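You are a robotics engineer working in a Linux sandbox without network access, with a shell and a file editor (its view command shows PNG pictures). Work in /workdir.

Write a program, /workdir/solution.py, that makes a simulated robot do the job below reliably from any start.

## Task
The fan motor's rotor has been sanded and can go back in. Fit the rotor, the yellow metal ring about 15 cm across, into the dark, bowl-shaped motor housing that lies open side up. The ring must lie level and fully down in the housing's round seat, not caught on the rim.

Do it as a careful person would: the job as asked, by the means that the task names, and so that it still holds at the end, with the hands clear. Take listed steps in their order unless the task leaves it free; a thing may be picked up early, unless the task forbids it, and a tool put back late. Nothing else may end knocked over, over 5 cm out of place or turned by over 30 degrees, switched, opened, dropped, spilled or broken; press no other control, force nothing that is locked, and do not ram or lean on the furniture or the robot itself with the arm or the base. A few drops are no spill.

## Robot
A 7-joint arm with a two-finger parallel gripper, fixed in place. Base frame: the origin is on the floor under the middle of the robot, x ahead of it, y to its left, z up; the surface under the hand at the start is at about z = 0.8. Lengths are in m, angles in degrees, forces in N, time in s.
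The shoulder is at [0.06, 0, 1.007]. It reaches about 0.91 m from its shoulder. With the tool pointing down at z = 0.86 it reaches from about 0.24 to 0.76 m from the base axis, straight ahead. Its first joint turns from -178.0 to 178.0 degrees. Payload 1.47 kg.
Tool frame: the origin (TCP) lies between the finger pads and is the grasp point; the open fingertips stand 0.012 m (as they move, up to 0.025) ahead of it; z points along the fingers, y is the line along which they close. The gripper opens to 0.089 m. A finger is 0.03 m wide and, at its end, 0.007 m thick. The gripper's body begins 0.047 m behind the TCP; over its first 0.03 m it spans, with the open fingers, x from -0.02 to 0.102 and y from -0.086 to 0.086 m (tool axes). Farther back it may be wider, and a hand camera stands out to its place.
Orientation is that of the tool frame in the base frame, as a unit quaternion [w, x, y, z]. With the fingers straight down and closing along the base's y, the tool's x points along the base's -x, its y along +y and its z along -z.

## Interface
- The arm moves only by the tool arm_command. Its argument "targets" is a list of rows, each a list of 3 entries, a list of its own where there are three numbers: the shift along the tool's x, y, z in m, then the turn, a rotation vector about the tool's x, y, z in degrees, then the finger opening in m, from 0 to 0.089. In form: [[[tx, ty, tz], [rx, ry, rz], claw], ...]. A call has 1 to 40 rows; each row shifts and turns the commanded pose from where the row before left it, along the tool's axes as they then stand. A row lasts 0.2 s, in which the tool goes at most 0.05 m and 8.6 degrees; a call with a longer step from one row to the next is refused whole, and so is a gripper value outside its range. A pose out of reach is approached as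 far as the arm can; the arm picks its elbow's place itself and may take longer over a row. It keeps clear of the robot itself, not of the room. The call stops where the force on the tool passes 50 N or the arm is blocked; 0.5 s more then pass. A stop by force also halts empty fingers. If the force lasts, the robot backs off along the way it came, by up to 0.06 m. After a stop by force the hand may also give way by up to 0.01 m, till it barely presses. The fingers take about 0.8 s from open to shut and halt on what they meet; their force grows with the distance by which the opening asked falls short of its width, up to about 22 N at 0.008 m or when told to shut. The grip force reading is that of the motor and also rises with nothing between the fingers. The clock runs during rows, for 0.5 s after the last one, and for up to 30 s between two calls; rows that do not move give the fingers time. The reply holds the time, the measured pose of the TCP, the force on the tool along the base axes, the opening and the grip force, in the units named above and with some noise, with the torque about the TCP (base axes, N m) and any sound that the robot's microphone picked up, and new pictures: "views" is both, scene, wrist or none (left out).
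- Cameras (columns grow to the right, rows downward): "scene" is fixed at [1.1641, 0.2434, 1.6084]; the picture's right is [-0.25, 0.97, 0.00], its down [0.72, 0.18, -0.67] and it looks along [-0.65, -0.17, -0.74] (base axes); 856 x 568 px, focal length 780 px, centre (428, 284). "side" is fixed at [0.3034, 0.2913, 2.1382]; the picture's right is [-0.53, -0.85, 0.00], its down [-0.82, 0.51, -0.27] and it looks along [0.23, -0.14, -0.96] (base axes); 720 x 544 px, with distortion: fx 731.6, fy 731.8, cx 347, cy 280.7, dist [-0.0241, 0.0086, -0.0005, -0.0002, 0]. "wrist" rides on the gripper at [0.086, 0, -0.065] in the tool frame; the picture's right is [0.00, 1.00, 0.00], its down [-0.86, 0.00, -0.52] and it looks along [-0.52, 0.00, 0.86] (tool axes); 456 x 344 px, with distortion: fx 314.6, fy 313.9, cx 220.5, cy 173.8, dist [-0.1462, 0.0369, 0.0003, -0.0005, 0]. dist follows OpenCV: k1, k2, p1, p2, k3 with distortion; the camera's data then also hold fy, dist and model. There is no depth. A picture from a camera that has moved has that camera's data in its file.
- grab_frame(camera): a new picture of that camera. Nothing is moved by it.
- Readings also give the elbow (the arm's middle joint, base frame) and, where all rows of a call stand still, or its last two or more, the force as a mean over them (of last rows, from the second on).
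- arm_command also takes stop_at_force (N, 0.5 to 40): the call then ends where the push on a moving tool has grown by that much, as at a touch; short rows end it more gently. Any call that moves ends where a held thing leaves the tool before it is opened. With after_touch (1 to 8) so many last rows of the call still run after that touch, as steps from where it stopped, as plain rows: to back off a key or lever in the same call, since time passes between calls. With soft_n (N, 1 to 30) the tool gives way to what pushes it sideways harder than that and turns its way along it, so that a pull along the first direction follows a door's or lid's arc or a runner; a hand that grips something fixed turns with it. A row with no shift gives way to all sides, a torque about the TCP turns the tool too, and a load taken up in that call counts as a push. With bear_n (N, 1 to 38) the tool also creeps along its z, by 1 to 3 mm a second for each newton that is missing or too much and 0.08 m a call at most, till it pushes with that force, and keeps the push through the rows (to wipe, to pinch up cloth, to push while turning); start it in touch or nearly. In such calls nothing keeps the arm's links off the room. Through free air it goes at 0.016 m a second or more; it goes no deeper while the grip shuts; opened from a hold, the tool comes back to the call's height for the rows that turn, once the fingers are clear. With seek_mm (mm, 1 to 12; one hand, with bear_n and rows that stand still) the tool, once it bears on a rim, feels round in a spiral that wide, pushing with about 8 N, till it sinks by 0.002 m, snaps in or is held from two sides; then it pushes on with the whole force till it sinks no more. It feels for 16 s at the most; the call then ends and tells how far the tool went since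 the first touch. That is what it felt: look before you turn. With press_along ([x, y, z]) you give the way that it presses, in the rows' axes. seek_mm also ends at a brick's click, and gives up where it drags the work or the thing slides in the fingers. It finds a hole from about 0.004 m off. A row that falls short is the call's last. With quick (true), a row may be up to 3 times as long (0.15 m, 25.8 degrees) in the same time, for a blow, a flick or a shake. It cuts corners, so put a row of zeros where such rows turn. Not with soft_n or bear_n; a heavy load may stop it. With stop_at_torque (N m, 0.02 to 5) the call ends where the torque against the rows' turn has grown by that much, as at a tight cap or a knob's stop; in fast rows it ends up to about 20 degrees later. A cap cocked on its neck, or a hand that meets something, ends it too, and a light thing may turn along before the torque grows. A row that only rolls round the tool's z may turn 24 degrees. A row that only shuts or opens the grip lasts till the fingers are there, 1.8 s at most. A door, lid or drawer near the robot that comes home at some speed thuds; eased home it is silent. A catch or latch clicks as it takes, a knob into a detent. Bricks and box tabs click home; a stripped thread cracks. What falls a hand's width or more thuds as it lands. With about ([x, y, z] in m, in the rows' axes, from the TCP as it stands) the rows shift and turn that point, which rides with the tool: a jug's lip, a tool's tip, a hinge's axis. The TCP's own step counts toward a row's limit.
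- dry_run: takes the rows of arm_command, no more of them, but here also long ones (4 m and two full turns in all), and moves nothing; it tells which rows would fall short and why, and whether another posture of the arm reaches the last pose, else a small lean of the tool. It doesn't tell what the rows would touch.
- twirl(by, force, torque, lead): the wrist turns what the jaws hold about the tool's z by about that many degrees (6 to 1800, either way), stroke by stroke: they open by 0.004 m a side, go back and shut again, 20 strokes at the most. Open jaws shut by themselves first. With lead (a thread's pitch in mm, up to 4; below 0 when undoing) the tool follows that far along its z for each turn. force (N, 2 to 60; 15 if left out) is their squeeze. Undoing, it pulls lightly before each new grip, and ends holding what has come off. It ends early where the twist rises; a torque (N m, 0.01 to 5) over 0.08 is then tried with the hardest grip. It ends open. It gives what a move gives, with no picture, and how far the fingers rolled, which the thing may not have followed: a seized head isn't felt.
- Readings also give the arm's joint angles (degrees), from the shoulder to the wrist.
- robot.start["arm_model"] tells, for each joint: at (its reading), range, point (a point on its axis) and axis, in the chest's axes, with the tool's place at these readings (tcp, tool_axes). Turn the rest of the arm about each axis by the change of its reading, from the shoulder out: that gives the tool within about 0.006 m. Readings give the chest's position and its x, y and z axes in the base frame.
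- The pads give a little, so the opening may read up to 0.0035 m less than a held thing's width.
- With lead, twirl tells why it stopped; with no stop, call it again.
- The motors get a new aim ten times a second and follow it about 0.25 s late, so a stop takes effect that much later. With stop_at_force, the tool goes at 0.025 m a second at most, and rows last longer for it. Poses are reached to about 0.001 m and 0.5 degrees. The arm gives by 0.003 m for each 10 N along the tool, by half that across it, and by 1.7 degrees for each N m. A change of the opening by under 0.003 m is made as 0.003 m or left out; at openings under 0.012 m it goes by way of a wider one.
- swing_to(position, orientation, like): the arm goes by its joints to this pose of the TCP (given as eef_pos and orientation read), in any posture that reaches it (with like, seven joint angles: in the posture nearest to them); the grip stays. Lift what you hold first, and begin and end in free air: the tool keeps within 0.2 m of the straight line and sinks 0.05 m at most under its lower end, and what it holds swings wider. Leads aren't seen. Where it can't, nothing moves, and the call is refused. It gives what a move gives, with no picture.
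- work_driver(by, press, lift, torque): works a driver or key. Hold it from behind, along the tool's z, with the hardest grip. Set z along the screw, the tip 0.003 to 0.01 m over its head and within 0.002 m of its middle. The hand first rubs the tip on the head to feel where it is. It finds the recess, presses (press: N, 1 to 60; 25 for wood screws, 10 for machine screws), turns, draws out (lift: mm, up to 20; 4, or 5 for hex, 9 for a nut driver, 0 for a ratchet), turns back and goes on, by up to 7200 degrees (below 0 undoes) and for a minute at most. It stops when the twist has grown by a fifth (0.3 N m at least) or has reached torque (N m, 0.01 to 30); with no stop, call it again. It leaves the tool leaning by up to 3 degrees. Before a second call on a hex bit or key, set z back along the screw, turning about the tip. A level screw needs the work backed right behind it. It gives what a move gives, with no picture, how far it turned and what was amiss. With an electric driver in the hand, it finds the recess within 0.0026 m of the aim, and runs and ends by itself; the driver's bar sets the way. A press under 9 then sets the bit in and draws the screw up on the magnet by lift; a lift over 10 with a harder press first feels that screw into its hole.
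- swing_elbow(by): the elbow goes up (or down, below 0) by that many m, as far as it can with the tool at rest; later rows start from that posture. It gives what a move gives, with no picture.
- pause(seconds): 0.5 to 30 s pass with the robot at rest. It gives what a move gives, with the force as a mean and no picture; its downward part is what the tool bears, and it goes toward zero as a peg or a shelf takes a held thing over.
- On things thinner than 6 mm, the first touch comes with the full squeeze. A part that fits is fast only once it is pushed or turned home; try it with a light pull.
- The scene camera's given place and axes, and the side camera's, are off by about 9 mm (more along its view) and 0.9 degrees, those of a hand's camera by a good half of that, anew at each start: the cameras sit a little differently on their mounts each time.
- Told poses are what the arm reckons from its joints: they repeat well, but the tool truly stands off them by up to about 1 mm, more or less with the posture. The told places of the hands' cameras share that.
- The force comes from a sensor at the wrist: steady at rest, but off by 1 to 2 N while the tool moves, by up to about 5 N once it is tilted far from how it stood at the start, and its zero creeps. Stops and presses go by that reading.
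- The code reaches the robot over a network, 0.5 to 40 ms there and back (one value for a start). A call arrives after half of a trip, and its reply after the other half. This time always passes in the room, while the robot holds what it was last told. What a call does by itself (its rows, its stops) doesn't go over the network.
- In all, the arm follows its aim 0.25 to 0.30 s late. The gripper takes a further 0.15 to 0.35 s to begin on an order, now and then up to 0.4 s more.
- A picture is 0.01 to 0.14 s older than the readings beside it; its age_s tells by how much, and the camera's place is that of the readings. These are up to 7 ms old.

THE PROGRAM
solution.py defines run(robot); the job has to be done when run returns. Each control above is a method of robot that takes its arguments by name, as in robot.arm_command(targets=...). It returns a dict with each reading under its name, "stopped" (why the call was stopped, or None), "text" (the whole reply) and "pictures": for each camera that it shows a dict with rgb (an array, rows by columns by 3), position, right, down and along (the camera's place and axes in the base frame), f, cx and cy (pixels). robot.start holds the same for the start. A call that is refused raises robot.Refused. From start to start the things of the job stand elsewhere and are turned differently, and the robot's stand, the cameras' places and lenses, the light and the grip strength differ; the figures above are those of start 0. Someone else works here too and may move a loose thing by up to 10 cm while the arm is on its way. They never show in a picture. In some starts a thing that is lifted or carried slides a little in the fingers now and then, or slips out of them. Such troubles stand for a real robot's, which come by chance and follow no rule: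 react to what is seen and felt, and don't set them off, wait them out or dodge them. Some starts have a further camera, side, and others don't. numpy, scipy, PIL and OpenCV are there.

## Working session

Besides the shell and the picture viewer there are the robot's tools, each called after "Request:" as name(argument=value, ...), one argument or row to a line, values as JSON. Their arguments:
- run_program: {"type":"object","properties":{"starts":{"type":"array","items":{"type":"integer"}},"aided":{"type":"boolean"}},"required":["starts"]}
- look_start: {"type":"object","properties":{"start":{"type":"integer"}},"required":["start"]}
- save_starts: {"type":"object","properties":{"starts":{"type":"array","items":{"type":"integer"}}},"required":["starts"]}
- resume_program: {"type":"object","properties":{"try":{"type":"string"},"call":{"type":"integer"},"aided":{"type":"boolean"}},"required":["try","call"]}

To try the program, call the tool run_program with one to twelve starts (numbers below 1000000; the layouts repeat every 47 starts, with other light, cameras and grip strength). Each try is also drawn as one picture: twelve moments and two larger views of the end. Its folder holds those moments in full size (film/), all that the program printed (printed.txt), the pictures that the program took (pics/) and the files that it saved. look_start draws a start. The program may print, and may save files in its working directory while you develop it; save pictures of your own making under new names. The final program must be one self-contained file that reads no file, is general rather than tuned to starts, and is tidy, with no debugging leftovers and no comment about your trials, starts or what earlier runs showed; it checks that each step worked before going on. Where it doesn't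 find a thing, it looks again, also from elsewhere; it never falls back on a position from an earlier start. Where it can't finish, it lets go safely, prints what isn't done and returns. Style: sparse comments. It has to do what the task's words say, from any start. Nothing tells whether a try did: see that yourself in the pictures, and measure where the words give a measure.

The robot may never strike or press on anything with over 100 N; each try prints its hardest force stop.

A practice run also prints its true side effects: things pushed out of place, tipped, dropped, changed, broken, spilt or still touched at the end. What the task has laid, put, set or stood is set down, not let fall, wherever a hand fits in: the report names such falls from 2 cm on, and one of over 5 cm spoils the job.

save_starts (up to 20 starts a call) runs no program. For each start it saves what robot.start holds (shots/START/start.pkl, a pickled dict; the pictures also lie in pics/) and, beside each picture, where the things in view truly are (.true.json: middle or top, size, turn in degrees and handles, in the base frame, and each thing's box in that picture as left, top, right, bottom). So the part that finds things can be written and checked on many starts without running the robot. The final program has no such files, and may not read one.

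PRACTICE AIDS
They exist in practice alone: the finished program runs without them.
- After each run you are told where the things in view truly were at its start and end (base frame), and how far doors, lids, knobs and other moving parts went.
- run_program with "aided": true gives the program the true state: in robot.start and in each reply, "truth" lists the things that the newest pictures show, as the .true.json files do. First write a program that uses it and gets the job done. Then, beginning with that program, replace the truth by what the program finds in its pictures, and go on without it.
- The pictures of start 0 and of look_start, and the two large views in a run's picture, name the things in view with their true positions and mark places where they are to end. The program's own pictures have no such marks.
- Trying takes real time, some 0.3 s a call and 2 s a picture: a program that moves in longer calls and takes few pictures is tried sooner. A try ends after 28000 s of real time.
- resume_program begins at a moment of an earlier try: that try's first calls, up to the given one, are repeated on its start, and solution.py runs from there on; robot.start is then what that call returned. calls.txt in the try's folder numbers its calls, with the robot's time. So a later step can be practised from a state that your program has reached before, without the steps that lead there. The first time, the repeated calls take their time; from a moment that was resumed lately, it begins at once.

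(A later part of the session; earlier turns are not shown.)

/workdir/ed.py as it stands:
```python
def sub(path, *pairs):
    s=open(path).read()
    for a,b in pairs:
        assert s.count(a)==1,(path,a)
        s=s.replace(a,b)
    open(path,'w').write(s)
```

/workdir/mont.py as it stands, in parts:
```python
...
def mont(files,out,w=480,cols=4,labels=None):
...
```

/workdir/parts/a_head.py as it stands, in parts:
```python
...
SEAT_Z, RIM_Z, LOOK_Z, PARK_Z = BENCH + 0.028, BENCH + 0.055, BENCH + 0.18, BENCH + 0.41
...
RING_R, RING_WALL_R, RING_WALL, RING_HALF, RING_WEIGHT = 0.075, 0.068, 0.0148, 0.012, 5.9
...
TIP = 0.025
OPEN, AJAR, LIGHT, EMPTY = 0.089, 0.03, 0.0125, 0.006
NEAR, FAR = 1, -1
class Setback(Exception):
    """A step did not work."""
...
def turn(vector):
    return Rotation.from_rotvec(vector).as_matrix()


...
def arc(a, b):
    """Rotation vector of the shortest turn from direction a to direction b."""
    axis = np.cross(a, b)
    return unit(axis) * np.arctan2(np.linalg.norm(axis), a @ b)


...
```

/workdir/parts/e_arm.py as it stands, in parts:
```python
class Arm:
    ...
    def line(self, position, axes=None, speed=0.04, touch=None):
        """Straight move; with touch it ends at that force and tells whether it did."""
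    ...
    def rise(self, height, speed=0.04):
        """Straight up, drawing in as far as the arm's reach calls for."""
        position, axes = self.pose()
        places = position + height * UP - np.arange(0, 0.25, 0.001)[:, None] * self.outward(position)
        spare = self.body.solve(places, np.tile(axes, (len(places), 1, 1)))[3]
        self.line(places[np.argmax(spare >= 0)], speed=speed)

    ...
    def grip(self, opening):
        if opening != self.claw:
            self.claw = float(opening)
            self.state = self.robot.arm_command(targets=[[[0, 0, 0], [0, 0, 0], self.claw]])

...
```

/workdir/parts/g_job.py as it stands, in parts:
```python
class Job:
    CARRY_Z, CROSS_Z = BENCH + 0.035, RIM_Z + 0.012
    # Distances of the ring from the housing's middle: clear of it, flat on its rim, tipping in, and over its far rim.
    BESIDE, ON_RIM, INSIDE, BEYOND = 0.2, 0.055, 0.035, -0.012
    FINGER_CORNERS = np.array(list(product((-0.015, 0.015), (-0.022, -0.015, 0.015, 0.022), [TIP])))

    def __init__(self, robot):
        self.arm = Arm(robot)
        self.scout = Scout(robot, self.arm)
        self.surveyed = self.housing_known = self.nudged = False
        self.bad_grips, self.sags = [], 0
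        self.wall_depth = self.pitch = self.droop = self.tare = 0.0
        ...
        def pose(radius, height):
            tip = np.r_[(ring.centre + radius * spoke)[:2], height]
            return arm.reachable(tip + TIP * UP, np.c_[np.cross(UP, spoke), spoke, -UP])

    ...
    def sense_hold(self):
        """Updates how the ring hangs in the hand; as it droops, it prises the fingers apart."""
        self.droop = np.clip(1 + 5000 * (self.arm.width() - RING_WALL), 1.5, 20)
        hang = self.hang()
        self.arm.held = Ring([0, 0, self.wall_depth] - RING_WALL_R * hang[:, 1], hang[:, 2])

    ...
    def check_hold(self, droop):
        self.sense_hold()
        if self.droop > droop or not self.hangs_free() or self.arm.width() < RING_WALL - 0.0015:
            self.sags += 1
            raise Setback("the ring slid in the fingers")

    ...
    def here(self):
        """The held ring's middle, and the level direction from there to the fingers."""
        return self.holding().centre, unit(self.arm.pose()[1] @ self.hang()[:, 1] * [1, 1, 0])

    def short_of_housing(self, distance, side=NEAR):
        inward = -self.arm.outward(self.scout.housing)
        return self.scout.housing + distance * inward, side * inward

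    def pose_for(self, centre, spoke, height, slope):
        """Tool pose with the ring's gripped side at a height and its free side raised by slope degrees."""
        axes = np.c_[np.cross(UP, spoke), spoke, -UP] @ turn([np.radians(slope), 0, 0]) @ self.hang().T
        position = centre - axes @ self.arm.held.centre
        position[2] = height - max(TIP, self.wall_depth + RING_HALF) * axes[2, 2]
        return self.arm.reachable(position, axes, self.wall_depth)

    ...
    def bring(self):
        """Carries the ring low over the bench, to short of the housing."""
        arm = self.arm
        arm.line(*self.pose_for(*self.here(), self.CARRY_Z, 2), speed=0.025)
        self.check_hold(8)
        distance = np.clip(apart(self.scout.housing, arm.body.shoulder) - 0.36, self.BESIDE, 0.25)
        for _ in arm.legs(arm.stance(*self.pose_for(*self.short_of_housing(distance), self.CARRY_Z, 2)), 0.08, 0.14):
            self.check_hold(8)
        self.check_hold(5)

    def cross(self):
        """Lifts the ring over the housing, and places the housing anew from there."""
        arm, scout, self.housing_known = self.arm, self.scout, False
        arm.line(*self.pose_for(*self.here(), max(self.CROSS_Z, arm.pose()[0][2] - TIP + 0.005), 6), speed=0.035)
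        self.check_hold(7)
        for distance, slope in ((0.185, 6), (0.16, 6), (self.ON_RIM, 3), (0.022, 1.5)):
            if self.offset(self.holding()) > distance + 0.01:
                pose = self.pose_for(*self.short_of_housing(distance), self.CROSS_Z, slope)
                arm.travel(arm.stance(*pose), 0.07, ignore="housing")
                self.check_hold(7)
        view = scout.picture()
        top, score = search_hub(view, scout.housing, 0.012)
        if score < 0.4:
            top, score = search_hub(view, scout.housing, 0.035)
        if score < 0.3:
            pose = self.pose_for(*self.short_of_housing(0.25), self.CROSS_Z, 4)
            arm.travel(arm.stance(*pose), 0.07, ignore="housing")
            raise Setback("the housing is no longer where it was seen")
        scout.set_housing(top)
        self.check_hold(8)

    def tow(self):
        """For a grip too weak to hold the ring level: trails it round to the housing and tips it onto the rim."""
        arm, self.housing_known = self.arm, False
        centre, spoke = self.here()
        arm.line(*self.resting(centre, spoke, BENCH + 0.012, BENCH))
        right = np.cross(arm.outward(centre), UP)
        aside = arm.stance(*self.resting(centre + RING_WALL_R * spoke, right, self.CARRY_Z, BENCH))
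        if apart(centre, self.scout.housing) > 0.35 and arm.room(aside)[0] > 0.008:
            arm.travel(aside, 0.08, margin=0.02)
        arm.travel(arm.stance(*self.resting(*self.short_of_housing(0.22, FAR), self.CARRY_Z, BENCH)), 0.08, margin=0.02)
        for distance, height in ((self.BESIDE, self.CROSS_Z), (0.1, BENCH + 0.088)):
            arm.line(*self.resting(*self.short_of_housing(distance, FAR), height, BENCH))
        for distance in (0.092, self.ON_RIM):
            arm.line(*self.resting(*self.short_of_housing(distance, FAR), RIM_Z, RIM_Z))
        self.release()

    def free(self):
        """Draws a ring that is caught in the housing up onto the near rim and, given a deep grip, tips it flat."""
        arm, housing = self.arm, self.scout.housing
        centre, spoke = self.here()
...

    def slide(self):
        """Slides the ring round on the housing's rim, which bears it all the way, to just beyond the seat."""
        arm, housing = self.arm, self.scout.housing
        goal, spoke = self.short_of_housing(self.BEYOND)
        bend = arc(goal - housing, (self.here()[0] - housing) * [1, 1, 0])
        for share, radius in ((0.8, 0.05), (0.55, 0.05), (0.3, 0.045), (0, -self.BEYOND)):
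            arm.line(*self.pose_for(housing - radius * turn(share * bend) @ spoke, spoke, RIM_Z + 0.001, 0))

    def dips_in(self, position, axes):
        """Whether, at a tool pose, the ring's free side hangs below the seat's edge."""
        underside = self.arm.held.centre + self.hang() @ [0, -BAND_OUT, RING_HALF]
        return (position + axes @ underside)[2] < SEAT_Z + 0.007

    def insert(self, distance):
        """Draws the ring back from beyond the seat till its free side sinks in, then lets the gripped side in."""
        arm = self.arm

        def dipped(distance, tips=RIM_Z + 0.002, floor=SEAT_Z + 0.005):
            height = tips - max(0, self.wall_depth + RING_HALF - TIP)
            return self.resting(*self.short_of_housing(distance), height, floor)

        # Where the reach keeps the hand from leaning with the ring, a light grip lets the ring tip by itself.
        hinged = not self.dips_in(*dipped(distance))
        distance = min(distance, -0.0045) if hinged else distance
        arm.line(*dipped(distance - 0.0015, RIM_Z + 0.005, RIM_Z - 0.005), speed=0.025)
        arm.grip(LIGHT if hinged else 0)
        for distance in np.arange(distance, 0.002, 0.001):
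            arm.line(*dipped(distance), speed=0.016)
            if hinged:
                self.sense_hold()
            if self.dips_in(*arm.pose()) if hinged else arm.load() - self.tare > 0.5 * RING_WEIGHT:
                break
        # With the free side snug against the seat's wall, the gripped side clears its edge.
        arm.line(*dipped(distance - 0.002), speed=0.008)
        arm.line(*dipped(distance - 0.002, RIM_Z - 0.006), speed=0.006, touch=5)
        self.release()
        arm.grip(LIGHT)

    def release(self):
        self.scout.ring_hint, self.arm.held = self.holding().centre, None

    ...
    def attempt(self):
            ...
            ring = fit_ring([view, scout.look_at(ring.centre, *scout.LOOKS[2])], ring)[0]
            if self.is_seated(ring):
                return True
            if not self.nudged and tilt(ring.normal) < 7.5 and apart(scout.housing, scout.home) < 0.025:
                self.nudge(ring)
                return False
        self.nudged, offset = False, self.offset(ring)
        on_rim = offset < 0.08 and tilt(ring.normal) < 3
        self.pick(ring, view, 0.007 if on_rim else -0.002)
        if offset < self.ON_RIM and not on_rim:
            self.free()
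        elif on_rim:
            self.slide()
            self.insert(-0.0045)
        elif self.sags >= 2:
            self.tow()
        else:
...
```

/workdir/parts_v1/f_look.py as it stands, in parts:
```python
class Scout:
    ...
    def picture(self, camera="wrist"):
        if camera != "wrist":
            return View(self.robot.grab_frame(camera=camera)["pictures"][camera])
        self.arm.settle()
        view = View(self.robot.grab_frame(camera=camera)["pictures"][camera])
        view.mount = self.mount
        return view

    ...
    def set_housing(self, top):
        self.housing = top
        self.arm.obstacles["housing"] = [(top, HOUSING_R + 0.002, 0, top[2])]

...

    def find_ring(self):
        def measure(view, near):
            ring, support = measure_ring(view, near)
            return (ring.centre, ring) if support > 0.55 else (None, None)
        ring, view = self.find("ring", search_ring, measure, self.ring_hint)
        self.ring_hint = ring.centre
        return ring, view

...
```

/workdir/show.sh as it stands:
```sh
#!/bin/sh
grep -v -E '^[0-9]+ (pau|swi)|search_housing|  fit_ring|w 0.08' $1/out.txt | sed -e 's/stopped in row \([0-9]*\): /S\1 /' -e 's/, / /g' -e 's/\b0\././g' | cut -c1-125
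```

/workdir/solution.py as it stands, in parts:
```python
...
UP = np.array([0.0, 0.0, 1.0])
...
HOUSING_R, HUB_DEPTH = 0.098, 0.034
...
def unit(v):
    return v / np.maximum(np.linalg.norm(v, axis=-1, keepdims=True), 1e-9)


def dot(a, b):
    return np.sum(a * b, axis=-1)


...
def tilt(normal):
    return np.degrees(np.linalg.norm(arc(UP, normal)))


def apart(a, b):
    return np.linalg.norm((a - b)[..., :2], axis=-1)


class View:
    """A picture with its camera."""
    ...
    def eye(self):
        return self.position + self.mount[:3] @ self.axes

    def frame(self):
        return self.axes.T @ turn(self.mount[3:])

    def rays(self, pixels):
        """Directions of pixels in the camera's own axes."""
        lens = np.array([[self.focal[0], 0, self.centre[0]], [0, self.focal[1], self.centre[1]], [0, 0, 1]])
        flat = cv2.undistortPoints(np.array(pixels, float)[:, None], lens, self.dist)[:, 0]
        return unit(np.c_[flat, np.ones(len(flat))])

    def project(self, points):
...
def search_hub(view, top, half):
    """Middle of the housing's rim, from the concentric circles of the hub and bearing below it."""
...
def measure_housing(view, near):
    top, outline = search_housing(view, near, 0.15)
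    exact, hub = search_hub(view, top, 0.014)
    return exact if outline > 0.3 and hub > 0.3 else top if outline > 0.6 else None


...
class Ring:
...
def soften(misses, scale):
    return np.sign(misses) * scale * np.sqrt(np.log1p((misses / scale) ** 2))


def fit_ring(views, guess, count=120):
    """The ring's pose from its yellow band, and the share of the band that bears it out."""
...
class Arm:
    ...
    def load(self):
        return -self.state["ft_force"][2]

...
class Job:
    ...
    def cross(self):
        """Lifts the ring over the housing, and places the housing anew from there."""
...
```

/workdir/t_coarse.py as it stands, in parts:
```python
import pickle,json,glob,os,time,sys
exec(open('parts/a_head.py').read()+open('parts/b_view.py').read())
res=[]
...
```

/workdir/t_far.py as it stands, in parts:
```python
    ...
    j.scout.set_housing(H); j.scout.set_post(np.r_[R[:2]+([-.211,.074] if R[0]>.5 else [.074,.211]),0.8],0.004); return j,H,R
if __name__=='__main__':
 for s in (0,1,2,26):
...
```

```bash
cd /workdir && for s in 102 110 112; do ./show.sh runs/035_start$s | awk '/> (slide|insert)/{p=1} /> let_go/{if(p)c=3;p=0} p||c-->0' | cut -c1-112 | head -24; echo; done
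```

```text
> insert (-.002)
48 arm 100.2 [.3579 -.5204 .8857] F [.1 .0 -5.5] T [.34 .22 .0] w .0152 J3 16 
49 arm 101.7 [.358 -.5201 .8814] F [.5 -.2 -5.6] T [.37 .25 -.01] w .0152 J3 15 
50 arm 102.7 [.3579 -.5218 .8818] F [-.2 .1 -5.4] T [.31 .24 -.05] w .0152 J3 15 
51 arm 104.8 [.3578 -.5205 .8734] F [-1.2 -1.6 -4.5] T [.29 .22 -.11] w .0152 J3 15 
52 pic wrist ([.39 -.578 .852] 6) ([.388 -.577 .827] 0)
53 arm 106.1 [.3591 -.5206 .8738] F [.0 -.1 -5.3] T [.1 .1 -.07] w .0155 J3 15 
> let_go ()
54 arm 107.3 [.3582 -.5211 .873] F [1.1 -1.5 -2.5] T [-.05 -.03 -.02] w .03 J3 15 
55 arm 109.8 [.3606 -.5227 .9135] F [.0 -.1 .3] T [.02 -.01 -.01] w .0305 J3 15 

> slide ()
124 arm 240.7 [.4022 -.4707 .8867] F [-.7 .2 -4.1] T [.21 -.01 .0] w .015 J3 -5 
125 arm 242.2 [.4364 -.4867 .8939] F [-.9 1.5 3.2] T [-.06 -.03 -.14] w .015 J3 -5 
126 arm 243.8 [.4427 -.5217 .8864] F [-2.1 3.9 1.8] T [-.05 -.02 -.07] w .015 J3 -5 
127 arm 246.1 [.4057 -.5301 .8883] F [-1.2 -.1 .2] T [.09 -.07 -.09] w .0143 J3 -4 
> insert (-.004)
128 arm 247.9 [.4028 -.5261 .8849] F [.2 .6 .2] T [.02 -.13 .13] w .015 J3 -4 
129 arm 249.6 [.4025 -.5264 .8826] F [.2 -.8 .5] T [-.19 .04 .03] w .015 J3 -4 
130 arm 250.6 [.4026 -.5253 .8822] F [.1 .6 .8] T [-.01 -.2 .04] w .0143 J3 -4 
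131 arm 251.5 [.4023 -.5252 .8818] F [.9 .3 .3] T [-.03 -.35 .08] w .0143 J3 -4 
132 arm 253.3 [.4009 -.5239 .8809] F [-1.1 1.5 .3] T [.04 -.4 .08] w .0143 J3 -4 
133 arm 254.2 [.4012 -.523 .8816] F [.6 -.1 .4] T [.03 -.35 -.01] w .0143 J3 -4 
134 arm 255.2 [.4012 -.523 .8824] F [1.6 -.1 .4] T [.02 -.34 .03] w .0143 J3 -4 
135 arm 256.1 [.3998 -.5216 .8816] F [2.5 -1.6 .3] T [-.01 -.26 .02] w .0143 J3 -4 
136 arm 257.1 [.3997 -.5219 .8818] F [-.4 2.7 .3] T [-.05 -.1 .04] w .0143 J3 -4 
137 arm 258.7 [.3994 -.5221 .8813] F [-.7 1.1 .6] T [-.07 -.04 .13] w .0143 J3 -4 S5 the force on the tool chang
138 pic wrist ([.433 -.577 .847] 7) ([.438 -.577 .827] 0)
139 arm 260.0 [.3992 -.522 .8813] F [-.2 .4 .6] T [-.05 -.02 .05] w .0143 J3 -4 
> let_go ()
140 arm 261.4 [.3996 -.5224 .8813] F [.0 .4 .3] T [-.07 .01 .01] w .0303 J3 -4 
141 arm 262.9 [.4011 -.5249 .9208] F [-.2 .3 .3] T [-.06 -.03 .01] w .0303 J3 -4 
> slide ()
255 arm 422.1 [.3432 -.5219 .886] F [-.6 .8 -1.9] T [.14 .09 .01] w .015 J3 -9 
256 arm 423.8 [.3559 -.5531 .8867] F [.3 -.1 -4.8] T [.24 .17 .02] w .015 J3 -9 

> slide ()
97 arm 187.3 [.4706 .3058 .8866] F [.0 -.1 -2.6] T [-.1 .28 .02] w .0152 J3 -1 
98 arm 188.8 [.489 .3391 .8932] F [-.6 -2.4 5.6] T [.0 .14 -.2] w .0147 J3 0 
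99 arm 190.4 [.5214 .3465 .8886] F [-5.5 -2.9 4.9] T [.05 .1 -.02] w .0147 J3 -1 
100 arm 192.0 [.5309 .308 .8849] F [-1.7 1.4 .0] T [-.04 -.1 .22] w .0152 J3 -2 
> insert (-.004)
101 arm 193.7 [.5273 .3047 .8857] F [-.8 -1.3 .1] T [-.11 .11 -.09] w .0147 J3 -2 
102 arm 195.8 [.5276 .3055 .8824] F [.7 .4 .3] T [.03 -.08 -.04] w .0147 J3 -2 
103 arm 196.8 [.5255 .305 .8806] F [.6 .0 .3] T [.05 -.04 -.06] w .0152 J3 -2 
104 arm 197.8 [.5259 .3042 .8822] F [.3 .0 .4] T [-.04 -.03 -.02] w .0152 J3 -2 
105 arm 198.7 [.526 .3042 .8823] F [.0 .1 .3] T [-.05 -.03 -.02] w .0152 J3 -2 
106 arm 200.6 [.5238 .3048 .885] F [-.3 -.1 .1] T [-.01 -.03 .0] w .0 J3 -2 S2 the held thing left the tool; the
! insert the ring slipped out of the fingers
Setback the ring slipped out of the fingers
> let_go ()
107 arm 202.0 [.5238 .3049 .8849] F [-.1 -.1 .2] T [.01 .0 -.01] w .0301 J3 -2 
108 arm 204.3 [.5283 .307 .9231] F [-.3 .3 .2] T [-.06 -.03 .0] w .0301 J3 -2 
> slide ()
194 arm 335.7 [.4865 .3377 .8862] F [.2 .5 -2.8] T [-.18 .21 -.01] w .0152 J3 3 
195 arm 337.1 [.5089 .3498 .8902] F [.4 -.2 -5.1] T [-.16 .29 -.02] w .0157 J3 3 
196 arm 338.4 [.5358 .3433 .8877] F [-.3 .1 -4.1] T [-.14 .18 .05] w .0152 J3 2 
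197 arm 340.8 [.5308 .308 .8885] F [.1 -.3 -4.9] T [-.17 .27 -.03] w .0157 J3 2 
> insert (-.004)
198 arm 341.8 [.5259 .3049 .8845] F [-2.7 -1.2 -1.7] T [-.18 .45 .13] w .016 J3 2 
```

```bash
cd /workdir && ls runs/035_start110/pics | head -8; cat lib0.py | head -30; grep -n -E 'calibrate|pic wrist|> (insert|cross)' runs/035_start101/out.txt | tail -9; python3 -c "
import json,glob
f=sorted(glob.glob('runs/035_start101/pics/*wrist.json'))[-3]; print(f, open(f).read()[:700])"
```

```text
000_scene.json
000_scene.png
000_side.json
000_side.png
000_wrist.json
000_wrist.png
001_scene.json
001_scene.png
import numpy as np, cv2, pickle
from scipy.spatial.transform import Rotation as Rot

def pose(r):
    w,x,y,z=r['orientation']
    return np.array(r['eef_pos'],float),Rot.from_quat([x,y,z,w]).as_matrix()
def quat(R):
    x,y,z,w=Rot.from_matrix(R).as_quat(); return [w,x,y,z]
def down(yaw,lean=0,roll=0):
    "tool x heading = yaw"
    c,s=np.cos(np.radians(yaw)),np.sin(np.radians(yaw))
    R=np.array([[c,s,0],[s,-c,0],[0,0,-1.]])
    return R@Rot.from_euler('y',lean,degrees=True).as_matrix()@Rot.from_euler('x',roll,degrees=True).as_matrix()
class Arm:
    def __init__(s,robot):
        s.robot=robot; s.r=robot.start; s.claw=0.089; s.log=[]
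    def rows(s,p1,R1,step=0.04,turn=8):
        p,R=pose(s.r); p1=np.array(p1,float)
        if R1 is None: R1=R
        rv=Rot.from_matrix(R.T@R1).as_rotvec()
        n=int(max(1,np.ceil(np.linalg.norm(p1-p)/step),np.ceil(np.degrees(np.linalg.norm(rv))/turn)))
        out=[]
        for i in range(n):
            Ri=R@Rot.from_rotvec(rv*i/n).as_matrix()
            out.append([list(Ri.T@(p1-p)/n),list(np.degrees(rv)/n),s.claw])
        return out
    def go(s,p1,R1=None,step=0.04,tag='',**k):
        s.r=s.robot.arm_command(targets=s.rows(p1,R1,step),**k); s.show(tag); return s.r
    def grip(s,w,tag='grip',n=1,**k):
        s.claw=w; s.r=s.robot.arm_command(targets=[[[0,0,0],[0,0,0],w]]*n,**k); s.show(tag)
63:> cross ()
70:45 pic wrist ([0.424, -0.556, 0.879], 3) ([0.438, -0.576, 0.827], 0)
72:> insert (-0.002)
77:50 pic wrist ([0.439, -0.577, 0.853], 9) ([0.438, -0.576, 0.827], 0)
83:55 pic wrist ([0.438, -0.577, 0.84], 0) ([0.438, -0.576, 0.827], 0)
88:59 pic wrist ([0.438, -0.577, 0.84], 0) ([0.438, -0.576, 0.827], 0)
94:62 pic wrist ([0.438, -0.577, 0.84], 0) ([0.438, -0.576, 0.827], 0)
100:65 pic wrist ([0.438, -0.577, 0.84], 0) ([0.438, -0.576, 0.827], 0)
102:66 pic wrist ([0.438, -0.577, 0.84], 0) ([0.438, -0.576, 0.827], 0)
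runs/035_start101/pics/080_wrist.json {"position": [0.3461, -0.6366, 1.0884], "right": [-0.6829, 0.7247, -0.0915], "down": [0.5938, 0.6238, 0.5083], "along": [0.4255, 0.2927, -0.8563], "f": 314.6, "cx": 220.5, "cy": 173.8, "fy": 313.9, "dist": [-0.1462, 0.0369, 0.0003, -0.0005, 0], "model": "radial", "age_s": 0.021}
```

```bash
cd /workdir && ls runs/035_start101/pics | grep png | tr '\n' ' '; grep -n -E 'grab' runs/035_start101/calls.txt | tail -8; cat mont.py | head -20
```

```text
000_scene.png 000_side.png 000_wrist.png 001_scene.png 002_side.png 006_scene.png 010_wrist.png 014_wrist.png 018_wrist.png 022_wrist.png 026_wrist.png 032_wrist.png 037_wrist.png 060_wrist.png 066_wrist.png 072_wrist.png 076_wrist.png 080_wrist.png 083_wrist.png 084_wrist.png 28:28 58.9 s grab_frame
45:45 97.9 s grab_frame
50:50 104.5 s grab_frame
55:55 109.5 s grab_frame
59:59 114.1 s grab_frame
62:62 117.1 s grab_frame
65:65 121.5 s grab_frame
66:66 121.8 s grab_frame
import cv2,sys,numpy as np
def mont(files,out,w=480,cols=4,labels=None):
    ims=[]
    h=int(w*0.72)
    for i,f in enumerate(files):
        im=cv2.imread(f) if isinstance(f,str) else f
        if im is None: im=np.zeros((h,w,3),np.uint8)
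        s=min(w/im.shape[1],h/im.shape[0]); im=cv2.resize(im,None,fx=s,fy=s,interpolation=cv2.INTER_AREA if s<1 else cv2.INTER_CUBIC)
        c=np.zeros((h,w,3),np.uint8); c[:im.shape[0],:im.shape[1]]=im[:h,:w]
        cv2.putText(c,str(labels[i]) if labels else (f[-28:] if isinstance(f,str) else str(i)),(3,14),0,0.5,(0,255,0),1)
        ims.append(c)
    while len(ims)%cols: ims.append(np.zeros((h,w,3),np.uint8))
    cv2.imwrite(out,np.vstack([np.hstack(ims[i:i+cols]) for i in range(0,len(ims),cols)]))
```

```bash
cd /workdir && cat > t_hand.py <<'E'
import sys,glob,json,re,cv2,numpy as np
from solution import *
from mont import mont
np.set_printoptions(suppress=True,precision=1,linewidth=200)
ims=[]
for d in sorted(glob.glob('runs/%s_*'%sys.argv[1])):
    files=sorted(glob.glob(d+'/pics/*wrist.png'))[1:]
    k=-1; mount=np.zeros(6); w=1
    for l in open(d+'/out.txt'):
        if 'calibrate' in l: mount=np.array(re.search(r'\[(.*)\]',l).group(1).split(),float)
        m=re.search(r' w ([\d.]+)',l)
        if m: w=float(m.group(1))
        if 'pic wrist' in l:
            k+=1
            T=re.findall(r'\(\[(.*?)\], (\d+)\)',l)
            if 0.012<w<0.02 and len(T)==2:
                pic=json.load(open(files[k][:-3]+'json')); pic['rgb']=cv2.imread(files[k])[...,::-1].copy()
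                v=View(pic); v.mount=mount
                c=np.array(eval(T[0][0])); h=np.array(eval(T[1][0])); h[2]=.855; t=int(T[0][1]); o=unit((h-[.06,0,0])*[1,1,0])
                g=Ring(c+[0,0,.005],UP+np.tan(np.radians(t))*o*(t>3))
                r,s=fit_ring([v],g); top,sc=search_hub(v,h,.012)
                print(d[9:],'err',(r.centre-c)*1e3,'t',t,'%.1f'%tilt(r.normal),'sup %.2f'%s,'hub',(top-h)[:2]*1e3,'%.2f'%sc)
                ims.append(files[k])
mont(ims[:8],'pics/hand.png',w=380)
E
python3 t_hand.py 035
```

```text
start100 err [-2.   1.7 -7.1] t 2 3.3 sup 0.17 hub [0.5 1.2] 0.62
start100 err [-1.1  1.5 -3.8] t 7 8.2 sup 0.18 hub [0.2 1.5] 0.73
start101 err [ 0.8  1.9 -1. ] t 3 2.6 sup 0.25 hub [0.2 0.9] 0.64
start101 err [-0.9  0.1 -5.4] t 9 10.7 sup 0.21 hub [0.6 1.2] 0.71
start102 err [  1.3  -1.1 -10.5] t 2 6.2 sup 0.22 hub [0.9 0.2] 0.63
start102 err [  0.3   2.2 -13.2] t 6 12.6 sup 0.23 hub [1.3 1.1] 0.72
start110 err [ 0.8 -0.4 -3.7] t 7 6.1 sup 0.30 hub [-1.7 -0.9] 0.72
start110 err [  0.1   1.3 -10.6] t 5 9.6 sup 0.20 hub [-1.6 -0.1] 0.71
start112 err [ -1.7   1.1 -16.4] t 6 12.4 sup 0.23 hub [-0.2  0.6] 0.72
start261 err [-0.7 -0.6 -3.8] t 2 1.5 sup 0.24 hub [-3.6 -1.4] 0.72
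start261 err [-1.4 -1.  -3.8] t 10 9.3 sup 0.34 hub [-3.4 -1.4] 0.73
```

View /workdir/pics/hand.png

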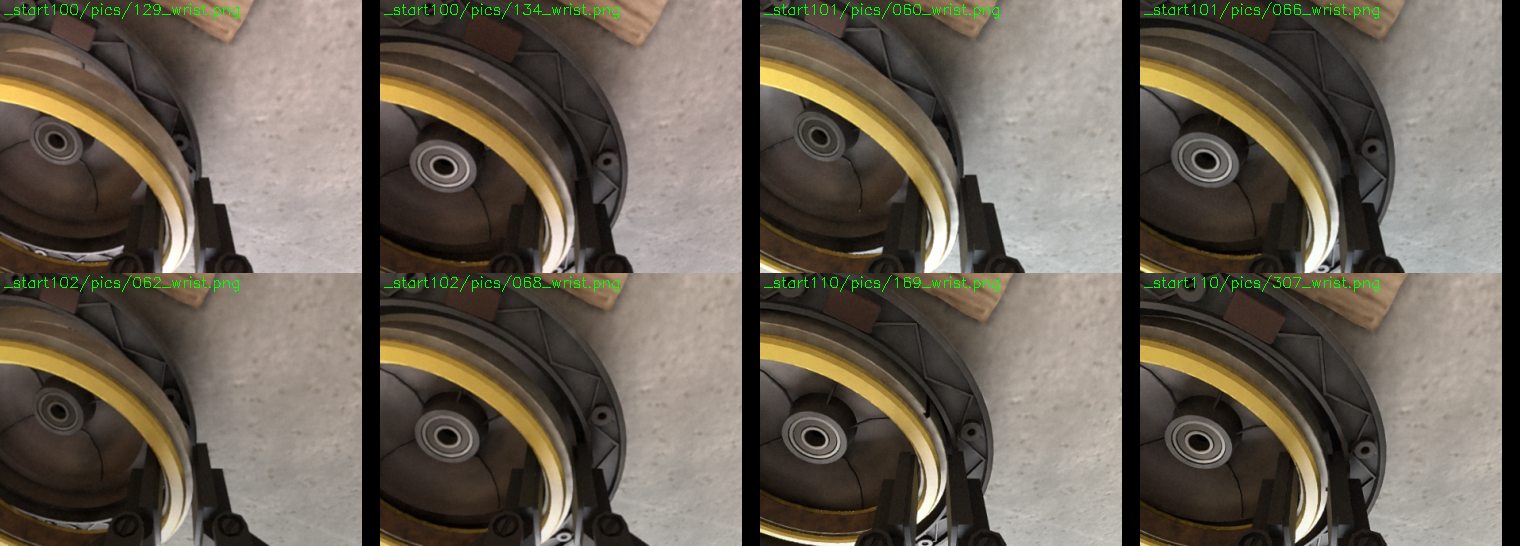

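```bash
cd /workdir && ls runs | awk -F_ '{a[$1]=a[$1]" "substr($2,6)} END{for(k in a) print k":"a[k]}' | sort | tr '\n' ';'; cat > t_cal4.py <<'E'
import sys,glob,json,re,cv2,numpy as np
from solution import *
from multiprocessing import Pool
np.set_printoptions(suppress=True,precision=1,linewidth=200,sign=' ',floatmode='fixed')
def cal(views,wb):
    sift = cv2.SIFT_create(nfeatures=1500, contrastThreshold=0.012, enable_precise_upscale=True)
    spots = [sift.detectAndCompute(view.grey, None) for view in views]
    pairs = []
    for (one, (keys, looks)), (two, (other_keys, other_looks)) in combinations(zip(views, spots), 2):
        if min(len(keys), len(other_keys)) < 10 or np.linalg.norm(one.position - two.position) < 0.04: continue
        pixels = np.array([(keys[a.queryIdx].pt, other_keys[a.trainIdx].pt) for a, b in cv2.BFMatcher().knnMatch(looks, other_looks, 2) if a.distance < 0.72 * b.distance]).reshape(-1, 2, 2)
        pixels = pixels[np.linalg.norm(pixels[:, 0] - pixels[:, 1], axis=1) > 5]
        if len(pixels) > 6: pairs.append((one, two, one.rays(pixels[:, 0]), two.rays(pixels[:, 1])))
    def gaps(mount):
        for view in views: view.mount = mount
        misses = [[]]
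        for one, two, a, b in pairs:
            a, b, base = a @ one.frame().T, b @ two.frame().T, unit(two.eye() - one.eye())
            spread = np.linalg.norm(np.c_[np.cross(a, base), np.cross(b, base)], axis=1)
            misses.append(one.focal[0] * (np.cross(a, b) @ base) / (spread + 1e-9))
        return np.concatenate(misses)
    def hubs():
        P=[]
        for v in views[:4]:
            r=v.frame()@v.hub; P.append((v.eye()+r*(.821-v.eye()[2])/r[2])[:2])
        P=np.array(P); return (P-P.mean(0)).ravel()*1e3*wb
    mount, play = np.zeros(6), np.repeat([0.008, 0.015], 3)
    for softness in (5, 2, 0.6):
        mount = least_squares(lambda x: np.r_[soften(gaps(x), softness), hubs(), x / play], mount, x_scale=0.01).x
    gaps(mount)
    Z=[]
    for one,two,a,b in pairs:
        a,b=a@one.frame().T,b@two.frame().T; d=two.eye()-one.eye(); n=np.cross(a,b)
        t=dot(np.cross(d,b),n)/dot(n,n); Z+=list(one.eye()[2]+t*a[:,2])
    Z=np.array(Z)-.8; Z=Z[abs(Z)<.012]
    return mount,np.median(Z)*1e3,len(Z)
def one(d):
    files=sorted(glob.glob(d+'/pics/*wrist.png'))[1:]
    def V(f):
        pic=json.load(open(f[:-3]+'json')); pic['rgb']=cv2.imread(f)[...,::-1].copy(); return View(pic)
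    views=[V(f) for f in files[:7]]
    Hs=np.array([[.5762,.338,.855],[.438,-.5762,.855],[.388,-.5762,.855],[.588,-.5762,.855]])
    t=measure_housing(views[0],Hs[np.argmin(apart(Hs,views[0].position))]); H=Hs[np.argmin(apart(Hs,t))]
    o=unit((H-[.06,0,0])*[1,1,0]); B=np.c_[o,np.cross(UP,o)]*1e3
    for v in views[:4]: v.hub=v.rays([v.project(measure_housing(v,H)-HUB_DEPTH*UP)])[0]
    close=[f for f in files if (lambda p:apart(p,H)<.15 and p[2]<.975)(np.array(json.load(open(f[:-3]+'json'))['position']))]
    s=d[5:].replace('start','').ljust(8)
    for wb in (0,10):
        m,z,n=cal(views,wb)
        E=np.array([(search_hub(v,H,.012)[0]-H)@B for v in views[:4]])
        s+=f' | z{z:4.1f} n{n:4d} v0{E[0]} mean{E.mean(0)}'
        if close:
            v=V(close[0]); v.mount=m; s+=f' c{(search_hub(v,H,.012)[0]-H)@B}'
            if not wb:
                v.mount=m.copy(); v.mount[:3]+=z*1e-3*np.array([0,-.52,.86]); s+=f' cz{(search_hub(v,H,.012)[0]-H)@B}'
    return s
if __name__=='__main__':
    D={d.split('start')[1]:d for p in sys.argv[1:] for d in sorted(glob.glob('runs/%s_*'%p))}
    for s in Pool(4).map(one,D.values()): print(s)
E
python3 t_cal4.py 020 035
```

```text
003: 0;004: 0;005: 0 9;006: 12 15 18 21 24 27 3 30 6 9;007: 0 1 2;009: 0 1 2;010: 2;011: 2;012: 2;013: 2;014: 0 15 3 6;015: 26 4 5 7 73;016: 100 101 102 103 104 105 167 214;017: 26 4;018: 26;019: 26;020: 106 107 108 109 110 111 112 113 261 308;021: 112;022: 112;023: 112;024: 112;025: 111 112;026: 111;027: 112;028: 112;029: 110 112 261;030: 110 112 261;031: 112;032: 112;033: 112;034: 261;035: 100 101 102 110 112 261;020_106  | z 1.4 n 716 v0[-0.3 -0.1] mean[-0.4  0.0] c[-0.5 -0.0] cz[-1.2 -1.0] | z 1.8 n 714 v0[-0.4  0.1] mean[-0.4  0.1] c[-0.3  0.4]
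020_107  | z 2.4 n 591 v0[-0.3 -0.3] mean[-0.3 -0.4] c[ 0.1 -0.3] cz[-1.5 -1.8] | z 2.6 n 592 v0[-0.4 -0.4] mean[-0.3 -0.4] c[-0.2 -0.3]
020_108  | z 1.6 n 435 v0[ 1.2 -0.7] mean[ 1.2 -0.4] c[ 1.0 -0.6] cz[ 0.1 -1.7] | z 2.6 n 433 v0[ 1.1 -0.4] mean[ 1.1 -0.3] c[ 1.2  0.0]
020_109  | z 2.4 n 834 v0[ 0.1 -0.3] mean[ 0.2 -0.5] c[ 0.3 -0.8] cz[-1.1 -2.3] | z 2.1 n 834 v0[ 0.0 -0.4] mean[ 0.2 -0.5] c[ 0.2 -1.1]
035_110  | z 0.4 n 561 v0[ 0.4 -1.8] mean[ 0.3 -1.8] c[ 0.5 -2.4] cz[ 0.2 -2.6] | z 0.7 n 561 v0[ 0.4 -1.4] mean[ 0.3 -1.7] c[ 0.8 -2.0]
020_111  | z 1.5 n 709 v0[ 1.3  0.7] mean[ 1.2  0.8] c[ 1.2  1.1] cz[ 0.2  0.2] | z 1.5 n 710 v0[ 1.3  0.8] mean[ 1.2  0.8] c[ 1.1  1.3]
035_112  | z 2.3 n 289 v0[ 0.2  0.3] mean[ 0.2  0.4] c[ 2.5  0.7] cz[ 0.9  1.2] | z 2.3 n 290 v0[ 0.1  0.4] mean[ 0.2  0.4] c[ 2.6  0.8]
020_113  | z 0.7 n 752 v0[ 1.4  0.3] mean[ 1.4  0.2] c[ 1.4 -0.1] cz[ 1.0 -0.5] | z 0.8 n 752 v0[ 1.3  0.2] mean[ 1.4  0.2] c[ 1.4 -0.1]
035_261  | z-0.7 n 617 v0[-0.7 -3.1] mean[-0.7 -2.6] c[-1.5 -3.5] cz[-1.2 -3.1] | z 0.9 n 624 v0[-0.9 -2.4] mean[-0.9 -2.4] c[-1.0 -2.5]
020_308  | z 0.5 n 774 v0[-0.3 -0.2] mean[-0.4 -0.1] c[-0.6 -0.2] cz[-0.8 -0.5] | z 0.5 n 779 v0[-0.4 -0.1] mean[-0.4 -0.1] c[-0.6 -0.0]
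035_100  | z 2.9 n 435 v0[ 1.1  0.4] mean[ 1.0  0.5] c[ 13.9   0.7] cz[12.2 -1.1] | z 3.0 n 434 v0[ 0.9  0.4] mean[ 0.9  0.6] c[ 13.8   0.8]
035_101  | z 2.5 n 467 v0[-1.1  0.5] mean[-0.9  0.3] c[-0.8  0.8] cz[-2.4 -0.9] | z 2.5 n 468 v0[-0.9  0.1] mean[-0.8  0.2] c[-1.2  0.2]
035_102  | z 1.1 n 662 v0[-0.0  0.4] mean[-0.1  0.5] c[ 0.1  1.0] cz[-0.5  0.3] | z 1.2 n 667 v0[-0.1  0.3] mean[-0.1  0.5] c[ 0.1  1.0]
```

```bash
cd /workdir && python3 - <<'E'
from ed import sub
s=open('parts/g_job.py').read()
a=s.index('    def slide(self):'); b=s.index('    def dips_in(')
s=s[:a]+'''    def slide(self):
        """Slides the ring round on the housing's rim, which bears it all the way, to just beyond the seat."""
        arm, housing = self.arm, self.scout.housing
        goal, spoke = self.short_of_housing(self.BEYOND)
        bend = arc(goal - housing, (self.here()[0] - housing) * [1, 1, 0])
        for share in (0.8, 0.55, 0.3):
            place = housing - self.ON_RIM * turn(share * bend) @ spoke
            arm.line(*self.pose_for(place, spoke, RIM_Z + 0.001, 0), speed=0.025)
        # A fresh grip on the ring as it lies undoes any sliding in the fingers.
        held, arm.held = arm.held, None
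        arm.grip(LOOSE)
        arm.held = held
        arm.grip(0)
        self.wall_depth, self.pitch = arm.pose()[0][2] - RIM_Z - RING_HALF, -np.arcsin(arm.pose()[1][2, 0])
        self.sense_hold()
        arm.line(*self.pose_for(goal, spoke, RIM_Z + 0.001, 0), speed=0.02)
        if not self.scout.check_housing():
            raise Setback("the housing is no longer where it was seen")

'''+s[b:]
open('parts/g_job.py','w').write(s)
sub('parts/g_job.py',('''        held, arm.held = arm.held, None
        arm.grip(LOOSE)
        arm.held = held
''','''        arm.grip(LOOSE)
'''),
('''        view = scout.picture()
        top, score = search_hub(view, scout.housing, 0.012)
        if score < 0.4:
            top, score = search_hub(view, scout.housing, 0.035)
        if score < 0.3:
''','''        if not self.scout.check_housing():
'''),('''        scout.set_housing(top)
        self.check_hold(8)''','''        self.check_hold(8)'''),
('arm, scout, self.housing_known = self.arm, self.scout, False','arm, self.housing_known = self.arm, False'),
('np.arange(distance, 0.002, 0.001)','np.arange(distance, 0.001, 0.001)'),
('''        self.release()
        arm.grip(LIGHT)
''','''        self.release()
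        arm.grip(LIGHT)
        arm.grip(LOOSE)
        arm.rise(0.015, 0.02)
'''),
('0.2, 0.055, 0.035, -0.012','0.2, 0.055, 0.035, -0.01'),('0.007 if on_rim','0.003 if on_rim'))
sub('parts/a_head.py',('OPEN, AJAR, LIGHT, EMPTY = 0.089, 0.03, 0.0125, 0.006','OPEN, AJAR, LOOSE, LIGHT, EMPTY = 0.089, 0.03, 0.02, 0.0125, 0.006'))
sub('parts/f_look.py',('''    def find_ring(self):''','''    def check_housing(self):
        """Places the housing anew by its hub, seen through the held ring."""
        view = self.picture()
        for half, enough in ((0.012, 0.4), (0.035, 0.3)):
            top, score = search_hub(view, self.housing, half)
            if score > enough:
                self.set_housing(top)
                return True
        return False

    def find_ring(self):'''))
E
sed -i 's/^SAGS, DROPS, ROUNDS, SEED = .*/SAGS, DROPS, ROUNDS, SEED = 2, 0, 20, 0/' parts/x_loop.py; ./build.sh parts/x_trace.py parts/x_loop.py
```

```text
(no output)
```

Request:
run_program(
  starts=[102,110,112,308],
  aided=true,
)

```text
start 102: the program ran to its end; ended at 172 s after 97 calls; force stops 0; side effects: none; picture: runs/036_start102/film.png
truly, at the start (base frame, m): rotor ring middle [0.001, -0.787, 0.815], turned 0.0 degrees; rotor seat of the housing top [0.388, -0.576, 0.828], turned 0.0 degrees; steel pipe stand middle [0.075, -0.576, 0.953], turned 0.0 degrees; old dusting brush middle [-0.155, -0.58, 0.806], turned -38.0 degrees; black taped joint middle [0.147, -0.665, 0.809], turned -15.0 degrees; knotted cable stub middle [-0.215, -0.568, 0.804], turned 0.0 degrees; red combination pliers middle [0.166, -0.693, 0.81], turned -148.0 degrees; yellow wire offcut middle [-0.212, -0.59, 0.801], turned 0.0 degrees; capacitor lead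 middle [-0.218, -0.61, 0.806]; jaw of the red combination pliers middle [0.184, -0.699, 0.81], turned to -0.0 degrees (shut 0.0, open 32.0)
truly, at the end (base frame, m): rotor ring middle [0.389, -0.577, 0.84], turned -166.0 degrees; rotor seat of the housing top [0.388, -0.577, 0.828], turned 0.0 degrees; red nozzle cap middle [0.335, -0.726, 0.939], turned 0.0 degrees; dark motor housing middle [0.388, -0.577, 0.827], turned 0.0 degrees; tan oil bottle middle [0.335, -0.726, 0.859], turned 0.0 degrees; steel pipe stand middle [0.075, -0.575, 0.953], turned 0.0 degrees; old ball bearing middle [0.388, -0.577, 0.816], turned 0.0 degrees; red combination pliers middle [0.166, -0.693, 0.81], turned -148.0 degrees; jaw of the red combination pliers middle [0.184, -0.699, 0.81], turned to -0.0 degrees (shut 0.0, open 32.0); black taped joint middle [0.147, -0.665, 0.809], turned -15.0 degrees; white wire curl middle [0.154, -0.681, 0.804], turned 0.0 degrees; blue bottle cap middle [0.435, -0.887, 1.052], turned 0.0 degrees; black stator lead middle [0.315, -0.845, 0.856]; torn cardboard scrap middle [0.144, -0.748, 0.805], turned 0.0 degrees; dark grey water bottle middle [0.435, -0.887, 0.929], turned 0.0 degrees; wound stator middle [0.333, -0.873, 0.872], turned -15.0 degrees
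truly, parts that move: jaw of the red combination pliers turns from 0 (shut) to 32 (open) degrees: -0 at the start, -0 to -0 on the way, -0 at the end; jaw of the old red pliers turns from 0 (shut) to 32 (open) degrees: 0 at the start, 0 to 0 on the way, 0 at the end

start 110: the program ran to its end; ended at 171 s after 96 calls; force stops 0; side effects: none; picture: runs/036_start110/film.png
truly, at the start (base frame, m): rotor ring middle [0.051, -0.787, 0.815], turned 0.0 degrees; rotor seat of the housing top [0.438, -0.576, 0.828], turned 0.0 degrees; dark motor housing middle [0.438, -0.576, 0.827], turned 0.0 degrees; old ball bearing middle [0.438, -0.576, 0.816], turned 0.0 degrees
truly, at the end (base frame, m): rotor ring middle [0.437, -0.577, 0.84], turned -163.0 degrees; rotor seat of the housing top [0.438, -0.577, 0.828], turned 0.0 degrees; red nozzle cap middle [0.385, -0.726, 0.939], turned 0.0 degrees; tan oil bottle middle [0.385, -0.726, 0.859], turned 0.0 degrees; dark motor housing middle [0.438, -0.577, 0.827], turned 0.0 degrees; steel pipe stand middle [0.125, -0.576, 0.953], turned 0.0 degrees; old ball bearing middle [0.438, -0.577, 0.816], turned 0.0 degrees; red combination pliers middle [0.216, -0.693, 0.81], turned -148.0 degrees; jaw of the red combination pliers middle [0.234, -0.699, 0.81], turned to -0.0 degrees (shut 0.0, open 32.0); black taped joint middle [0.197, -0.665, 0.809], turned -15.0 degrees; white wire curl middle [0.204, -0.681, 0.804], turned 0.0 degrees; blue bottle cap middle [0.485, -0.887, 1.052], turned 0.0 degrees; black stator lead middle [0.365, -0.845, 0.856]; torn cardboard scrap middle [0.194, -0.748, 0.805], turned 0.0 degrees; dark grey water bottle middle [0.485, -0.887, 0.929], turned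 0.0 degrees; wound stator middle [0.383, -0.873, 0.872], turned -14.0 degrees
truly, parts that move: jaw of the red combination pliers turns from 0 (shut) to 32 (open) degrees: -0 at the start, -0 to -0 on the way, -0 at the end; jaw of the old red pliers turns from 0 (shut) to 32 (open) degrees: 0 at the start, 0 to 0 on the way, -0 at the end

start 112: the program ran to its end; ended at 170 s after 93 calls; force stops 0; side effects: none; picture: runs/036_start112/film.png
truly, at the start (base frame, m): rotor ring middle [0.787, -0.049, 0.815], turned 90.0 degrees; rotor seat of the housing top [0.576, 0.338, 0.828], turned 90.0 degrees; steel pipe stand middle [0.576, 0.025, 0.953], turned 90.0 degrees; old dusting brush middle [0.58, -0.205, 0.806], turned 52.0 degrees; black taped joint middle [0.665, 0.097, 0.809], turned 75.0 degrees; white wire curl middle [0.681, 0.104, 0.804], turned 90.0 degrees; red combination pliers middle [0.693, 0.116, 0.81], turned -58.0 degrees; knotted cable stub middle [0.568, -0.265, 0.804], turned 90.0 degrees; tangled white offcut middle [0.605, -0.246, 0.801], turned 90.0 degrees; jaw of the red combination pliers middle [0.699, 0.134, 0.81], turned to -0.0 degrees (shut 0.0, open 32.0); yellow wire offcut middle [0.59, -0.262, 0.801], turned 90.0 degrees
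truly, at the end (base frame, m): rotor ring middle [0.58, 0.341, 0.84], turned -87.0 degrees; rotor seat of the housing top [0.579, 0.34, 0.828], turned 89.0 degrees; red nozzle cap middle [0.726, 0.285, 0.939], turned 90.0 degrees; tan oil bottle middle [0.726, 0.285, 0.859], turned 90.0 degrees; dark motor housing middle [0.579, 0.34, 0.827], turned 89.0 degrees; old ball bearing middle [0.579, 0.34, 0.816], turned 89.0 degrees; steel pipe stand middle [0.575, 0.025, 0.953], turned 90.0 degrees; red combination pliers middle [0.693, 0.116, 0.81], turned -58.0 degrees; jaw of the red combination pliers middle [0.699, 0.134, 0.81], turned to 0.0 degrees (shut 0.0, open 32.0); black taped joint middle [0.665, 0.097, 0.809], turned 75.0 degrees; white wire curl middle [0.681, 0.104, 0.804], turned 90.0 degrees; blue bottle cap middle [0.887, 0.385, 1.052], turned 90.0 degrees; black stator lead middle [0.845, 0.265, 0.856]; torn cardboard scrap middle [0.748, 0.094, 0.805], turned 90.0 degrees; dark grey water bottle middle [0.887, 0.385, 0.929], turned 90.0 degrees; wound stator middle [0.873, 0.283, 0.872], turned 75.0 degrees
truly, parts that move: jaw of the red combination pliers turns from 0 (shut) to 32 (open) degrees: -0 at the start, -0 to -0 on the way, 0 at the end; jaw of the old red pliers turns from 0 (shut) to 32 (open) degrees: 0 at the start, 0 to 0 on the way, 0 at the end

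start 308: the program ran to its end; ended at 216 s after 114 calls; force stops 0; side effects: none; picture: runs/036_start308/film.png
truly, at the start (base frame, m): rotor ring middle [0.201, -0.787, 0.815], turned 0.0 degrees; rotor seat of the housing top [0.588, -0.576, 0.828], turned 0.0 degrees; knotted cable stub middle [-0.015, -0.568, 0.804], turned 0.0 degrees; old dusting brush middle [0.045, -0.58, 0.806], turned -38.0 degrees; steel pipe stand middle [0.275, -0.576, 0.953], turned 0.0 degrees; yellow wire offcut middle [-0.012, -0.59, 0.801], turned 0.0 degrees; tangled white offcut middle [0.004, -0.605, 0.801], turned 0.0 degrees; capacitor lead middle [-0.018, -0.61, 0.806]; capacitor lead middle [-0.015, -0.617, 0.805]; old silver capacitor middle [-0.061, -0.619, 0.813], turned -69.0 degrees; thin green wire middle [-0.154, -0.599, 0.801]; slotted blade screw middle [-0.084, -0.695, 0.817], turned 0.0 degrees; torn foil wrapper middle [0.058, -0.716, 0.813], its own corners [[0.046, -0.757, 0.82], [0.097, -0.733, 0.806], [0.07, -0.676, 0.804], [0.019, -0.7, 0.816]], 100% lying open; small hub screw middle [-0.037, -0.756, 0.863], turned 0.0 degrees; slotted blade screw middle [-0.111, -0.713, 0.817], turned 0.0 degrees; slotted blade screw middle [0.041, -0.755, 0.817], turned 0.0 degrees
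truly, at the end (base frame, m): rotor ring middle [0.591, -0.581, 0.84], turned 20.0 degrees; rotor seat of the housing top [0.589, -0.579, 0.828], turned 1.0 degrees; red nozzle cap middle [0.535, -0.726, 0.939], turned 0.0 degrees; tan oil bottle middle [0.535, -0.726, 0.859], turned 0.0 degrees; steel pipe stand middle [0.275, -0.575, 0.953], turned 0.0 degrees; dark motor housing middle [0.589, -0.579, 0.827], turned 1.0 degrees; old ball bearing middle [0.589, -0.579, 0.816], turned 1.0 degrees; red combination pliers middle [0.366, -0.693, 0.81], turned -148.0 degrees; jaw of the red combination pliers middle [0.384, -0.699, 0.81], turned to -0.0 degrees (shut 0.0, open 32.0); black taped joint middle [0.347, -0.665, 0.809], turned -15.0 degrees; white wire curl middle [0.354, -0.681, 0.804], turned 0.0 degrees; black stator lead middle [0.515, -0.845, 0.856]; blue bottle cap middle [0.635, -0.887, 1.052], turned 0.0 degrees; torn cardboard scrap middle [0.344, -0.748, 0.805], turned 0.0 degrees; wound stator middle [0.533, -0.873, 0.872], turned -15.0 degrees; dark grey water bottle middle [0.635, -0.887, 0.929], turned 0.0 degrees
truly, parts that move: jaw of the red combination pliers turns from 0 (shut) to 32 (open) degrees: -0 at the start, -0 to -0 on the way, -0 at the end; jaw of the old red pliers turns from 0 (shut) to 32 (open) degrees: 0 at the start, 0 to 0 on the way, 0 at the end
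```

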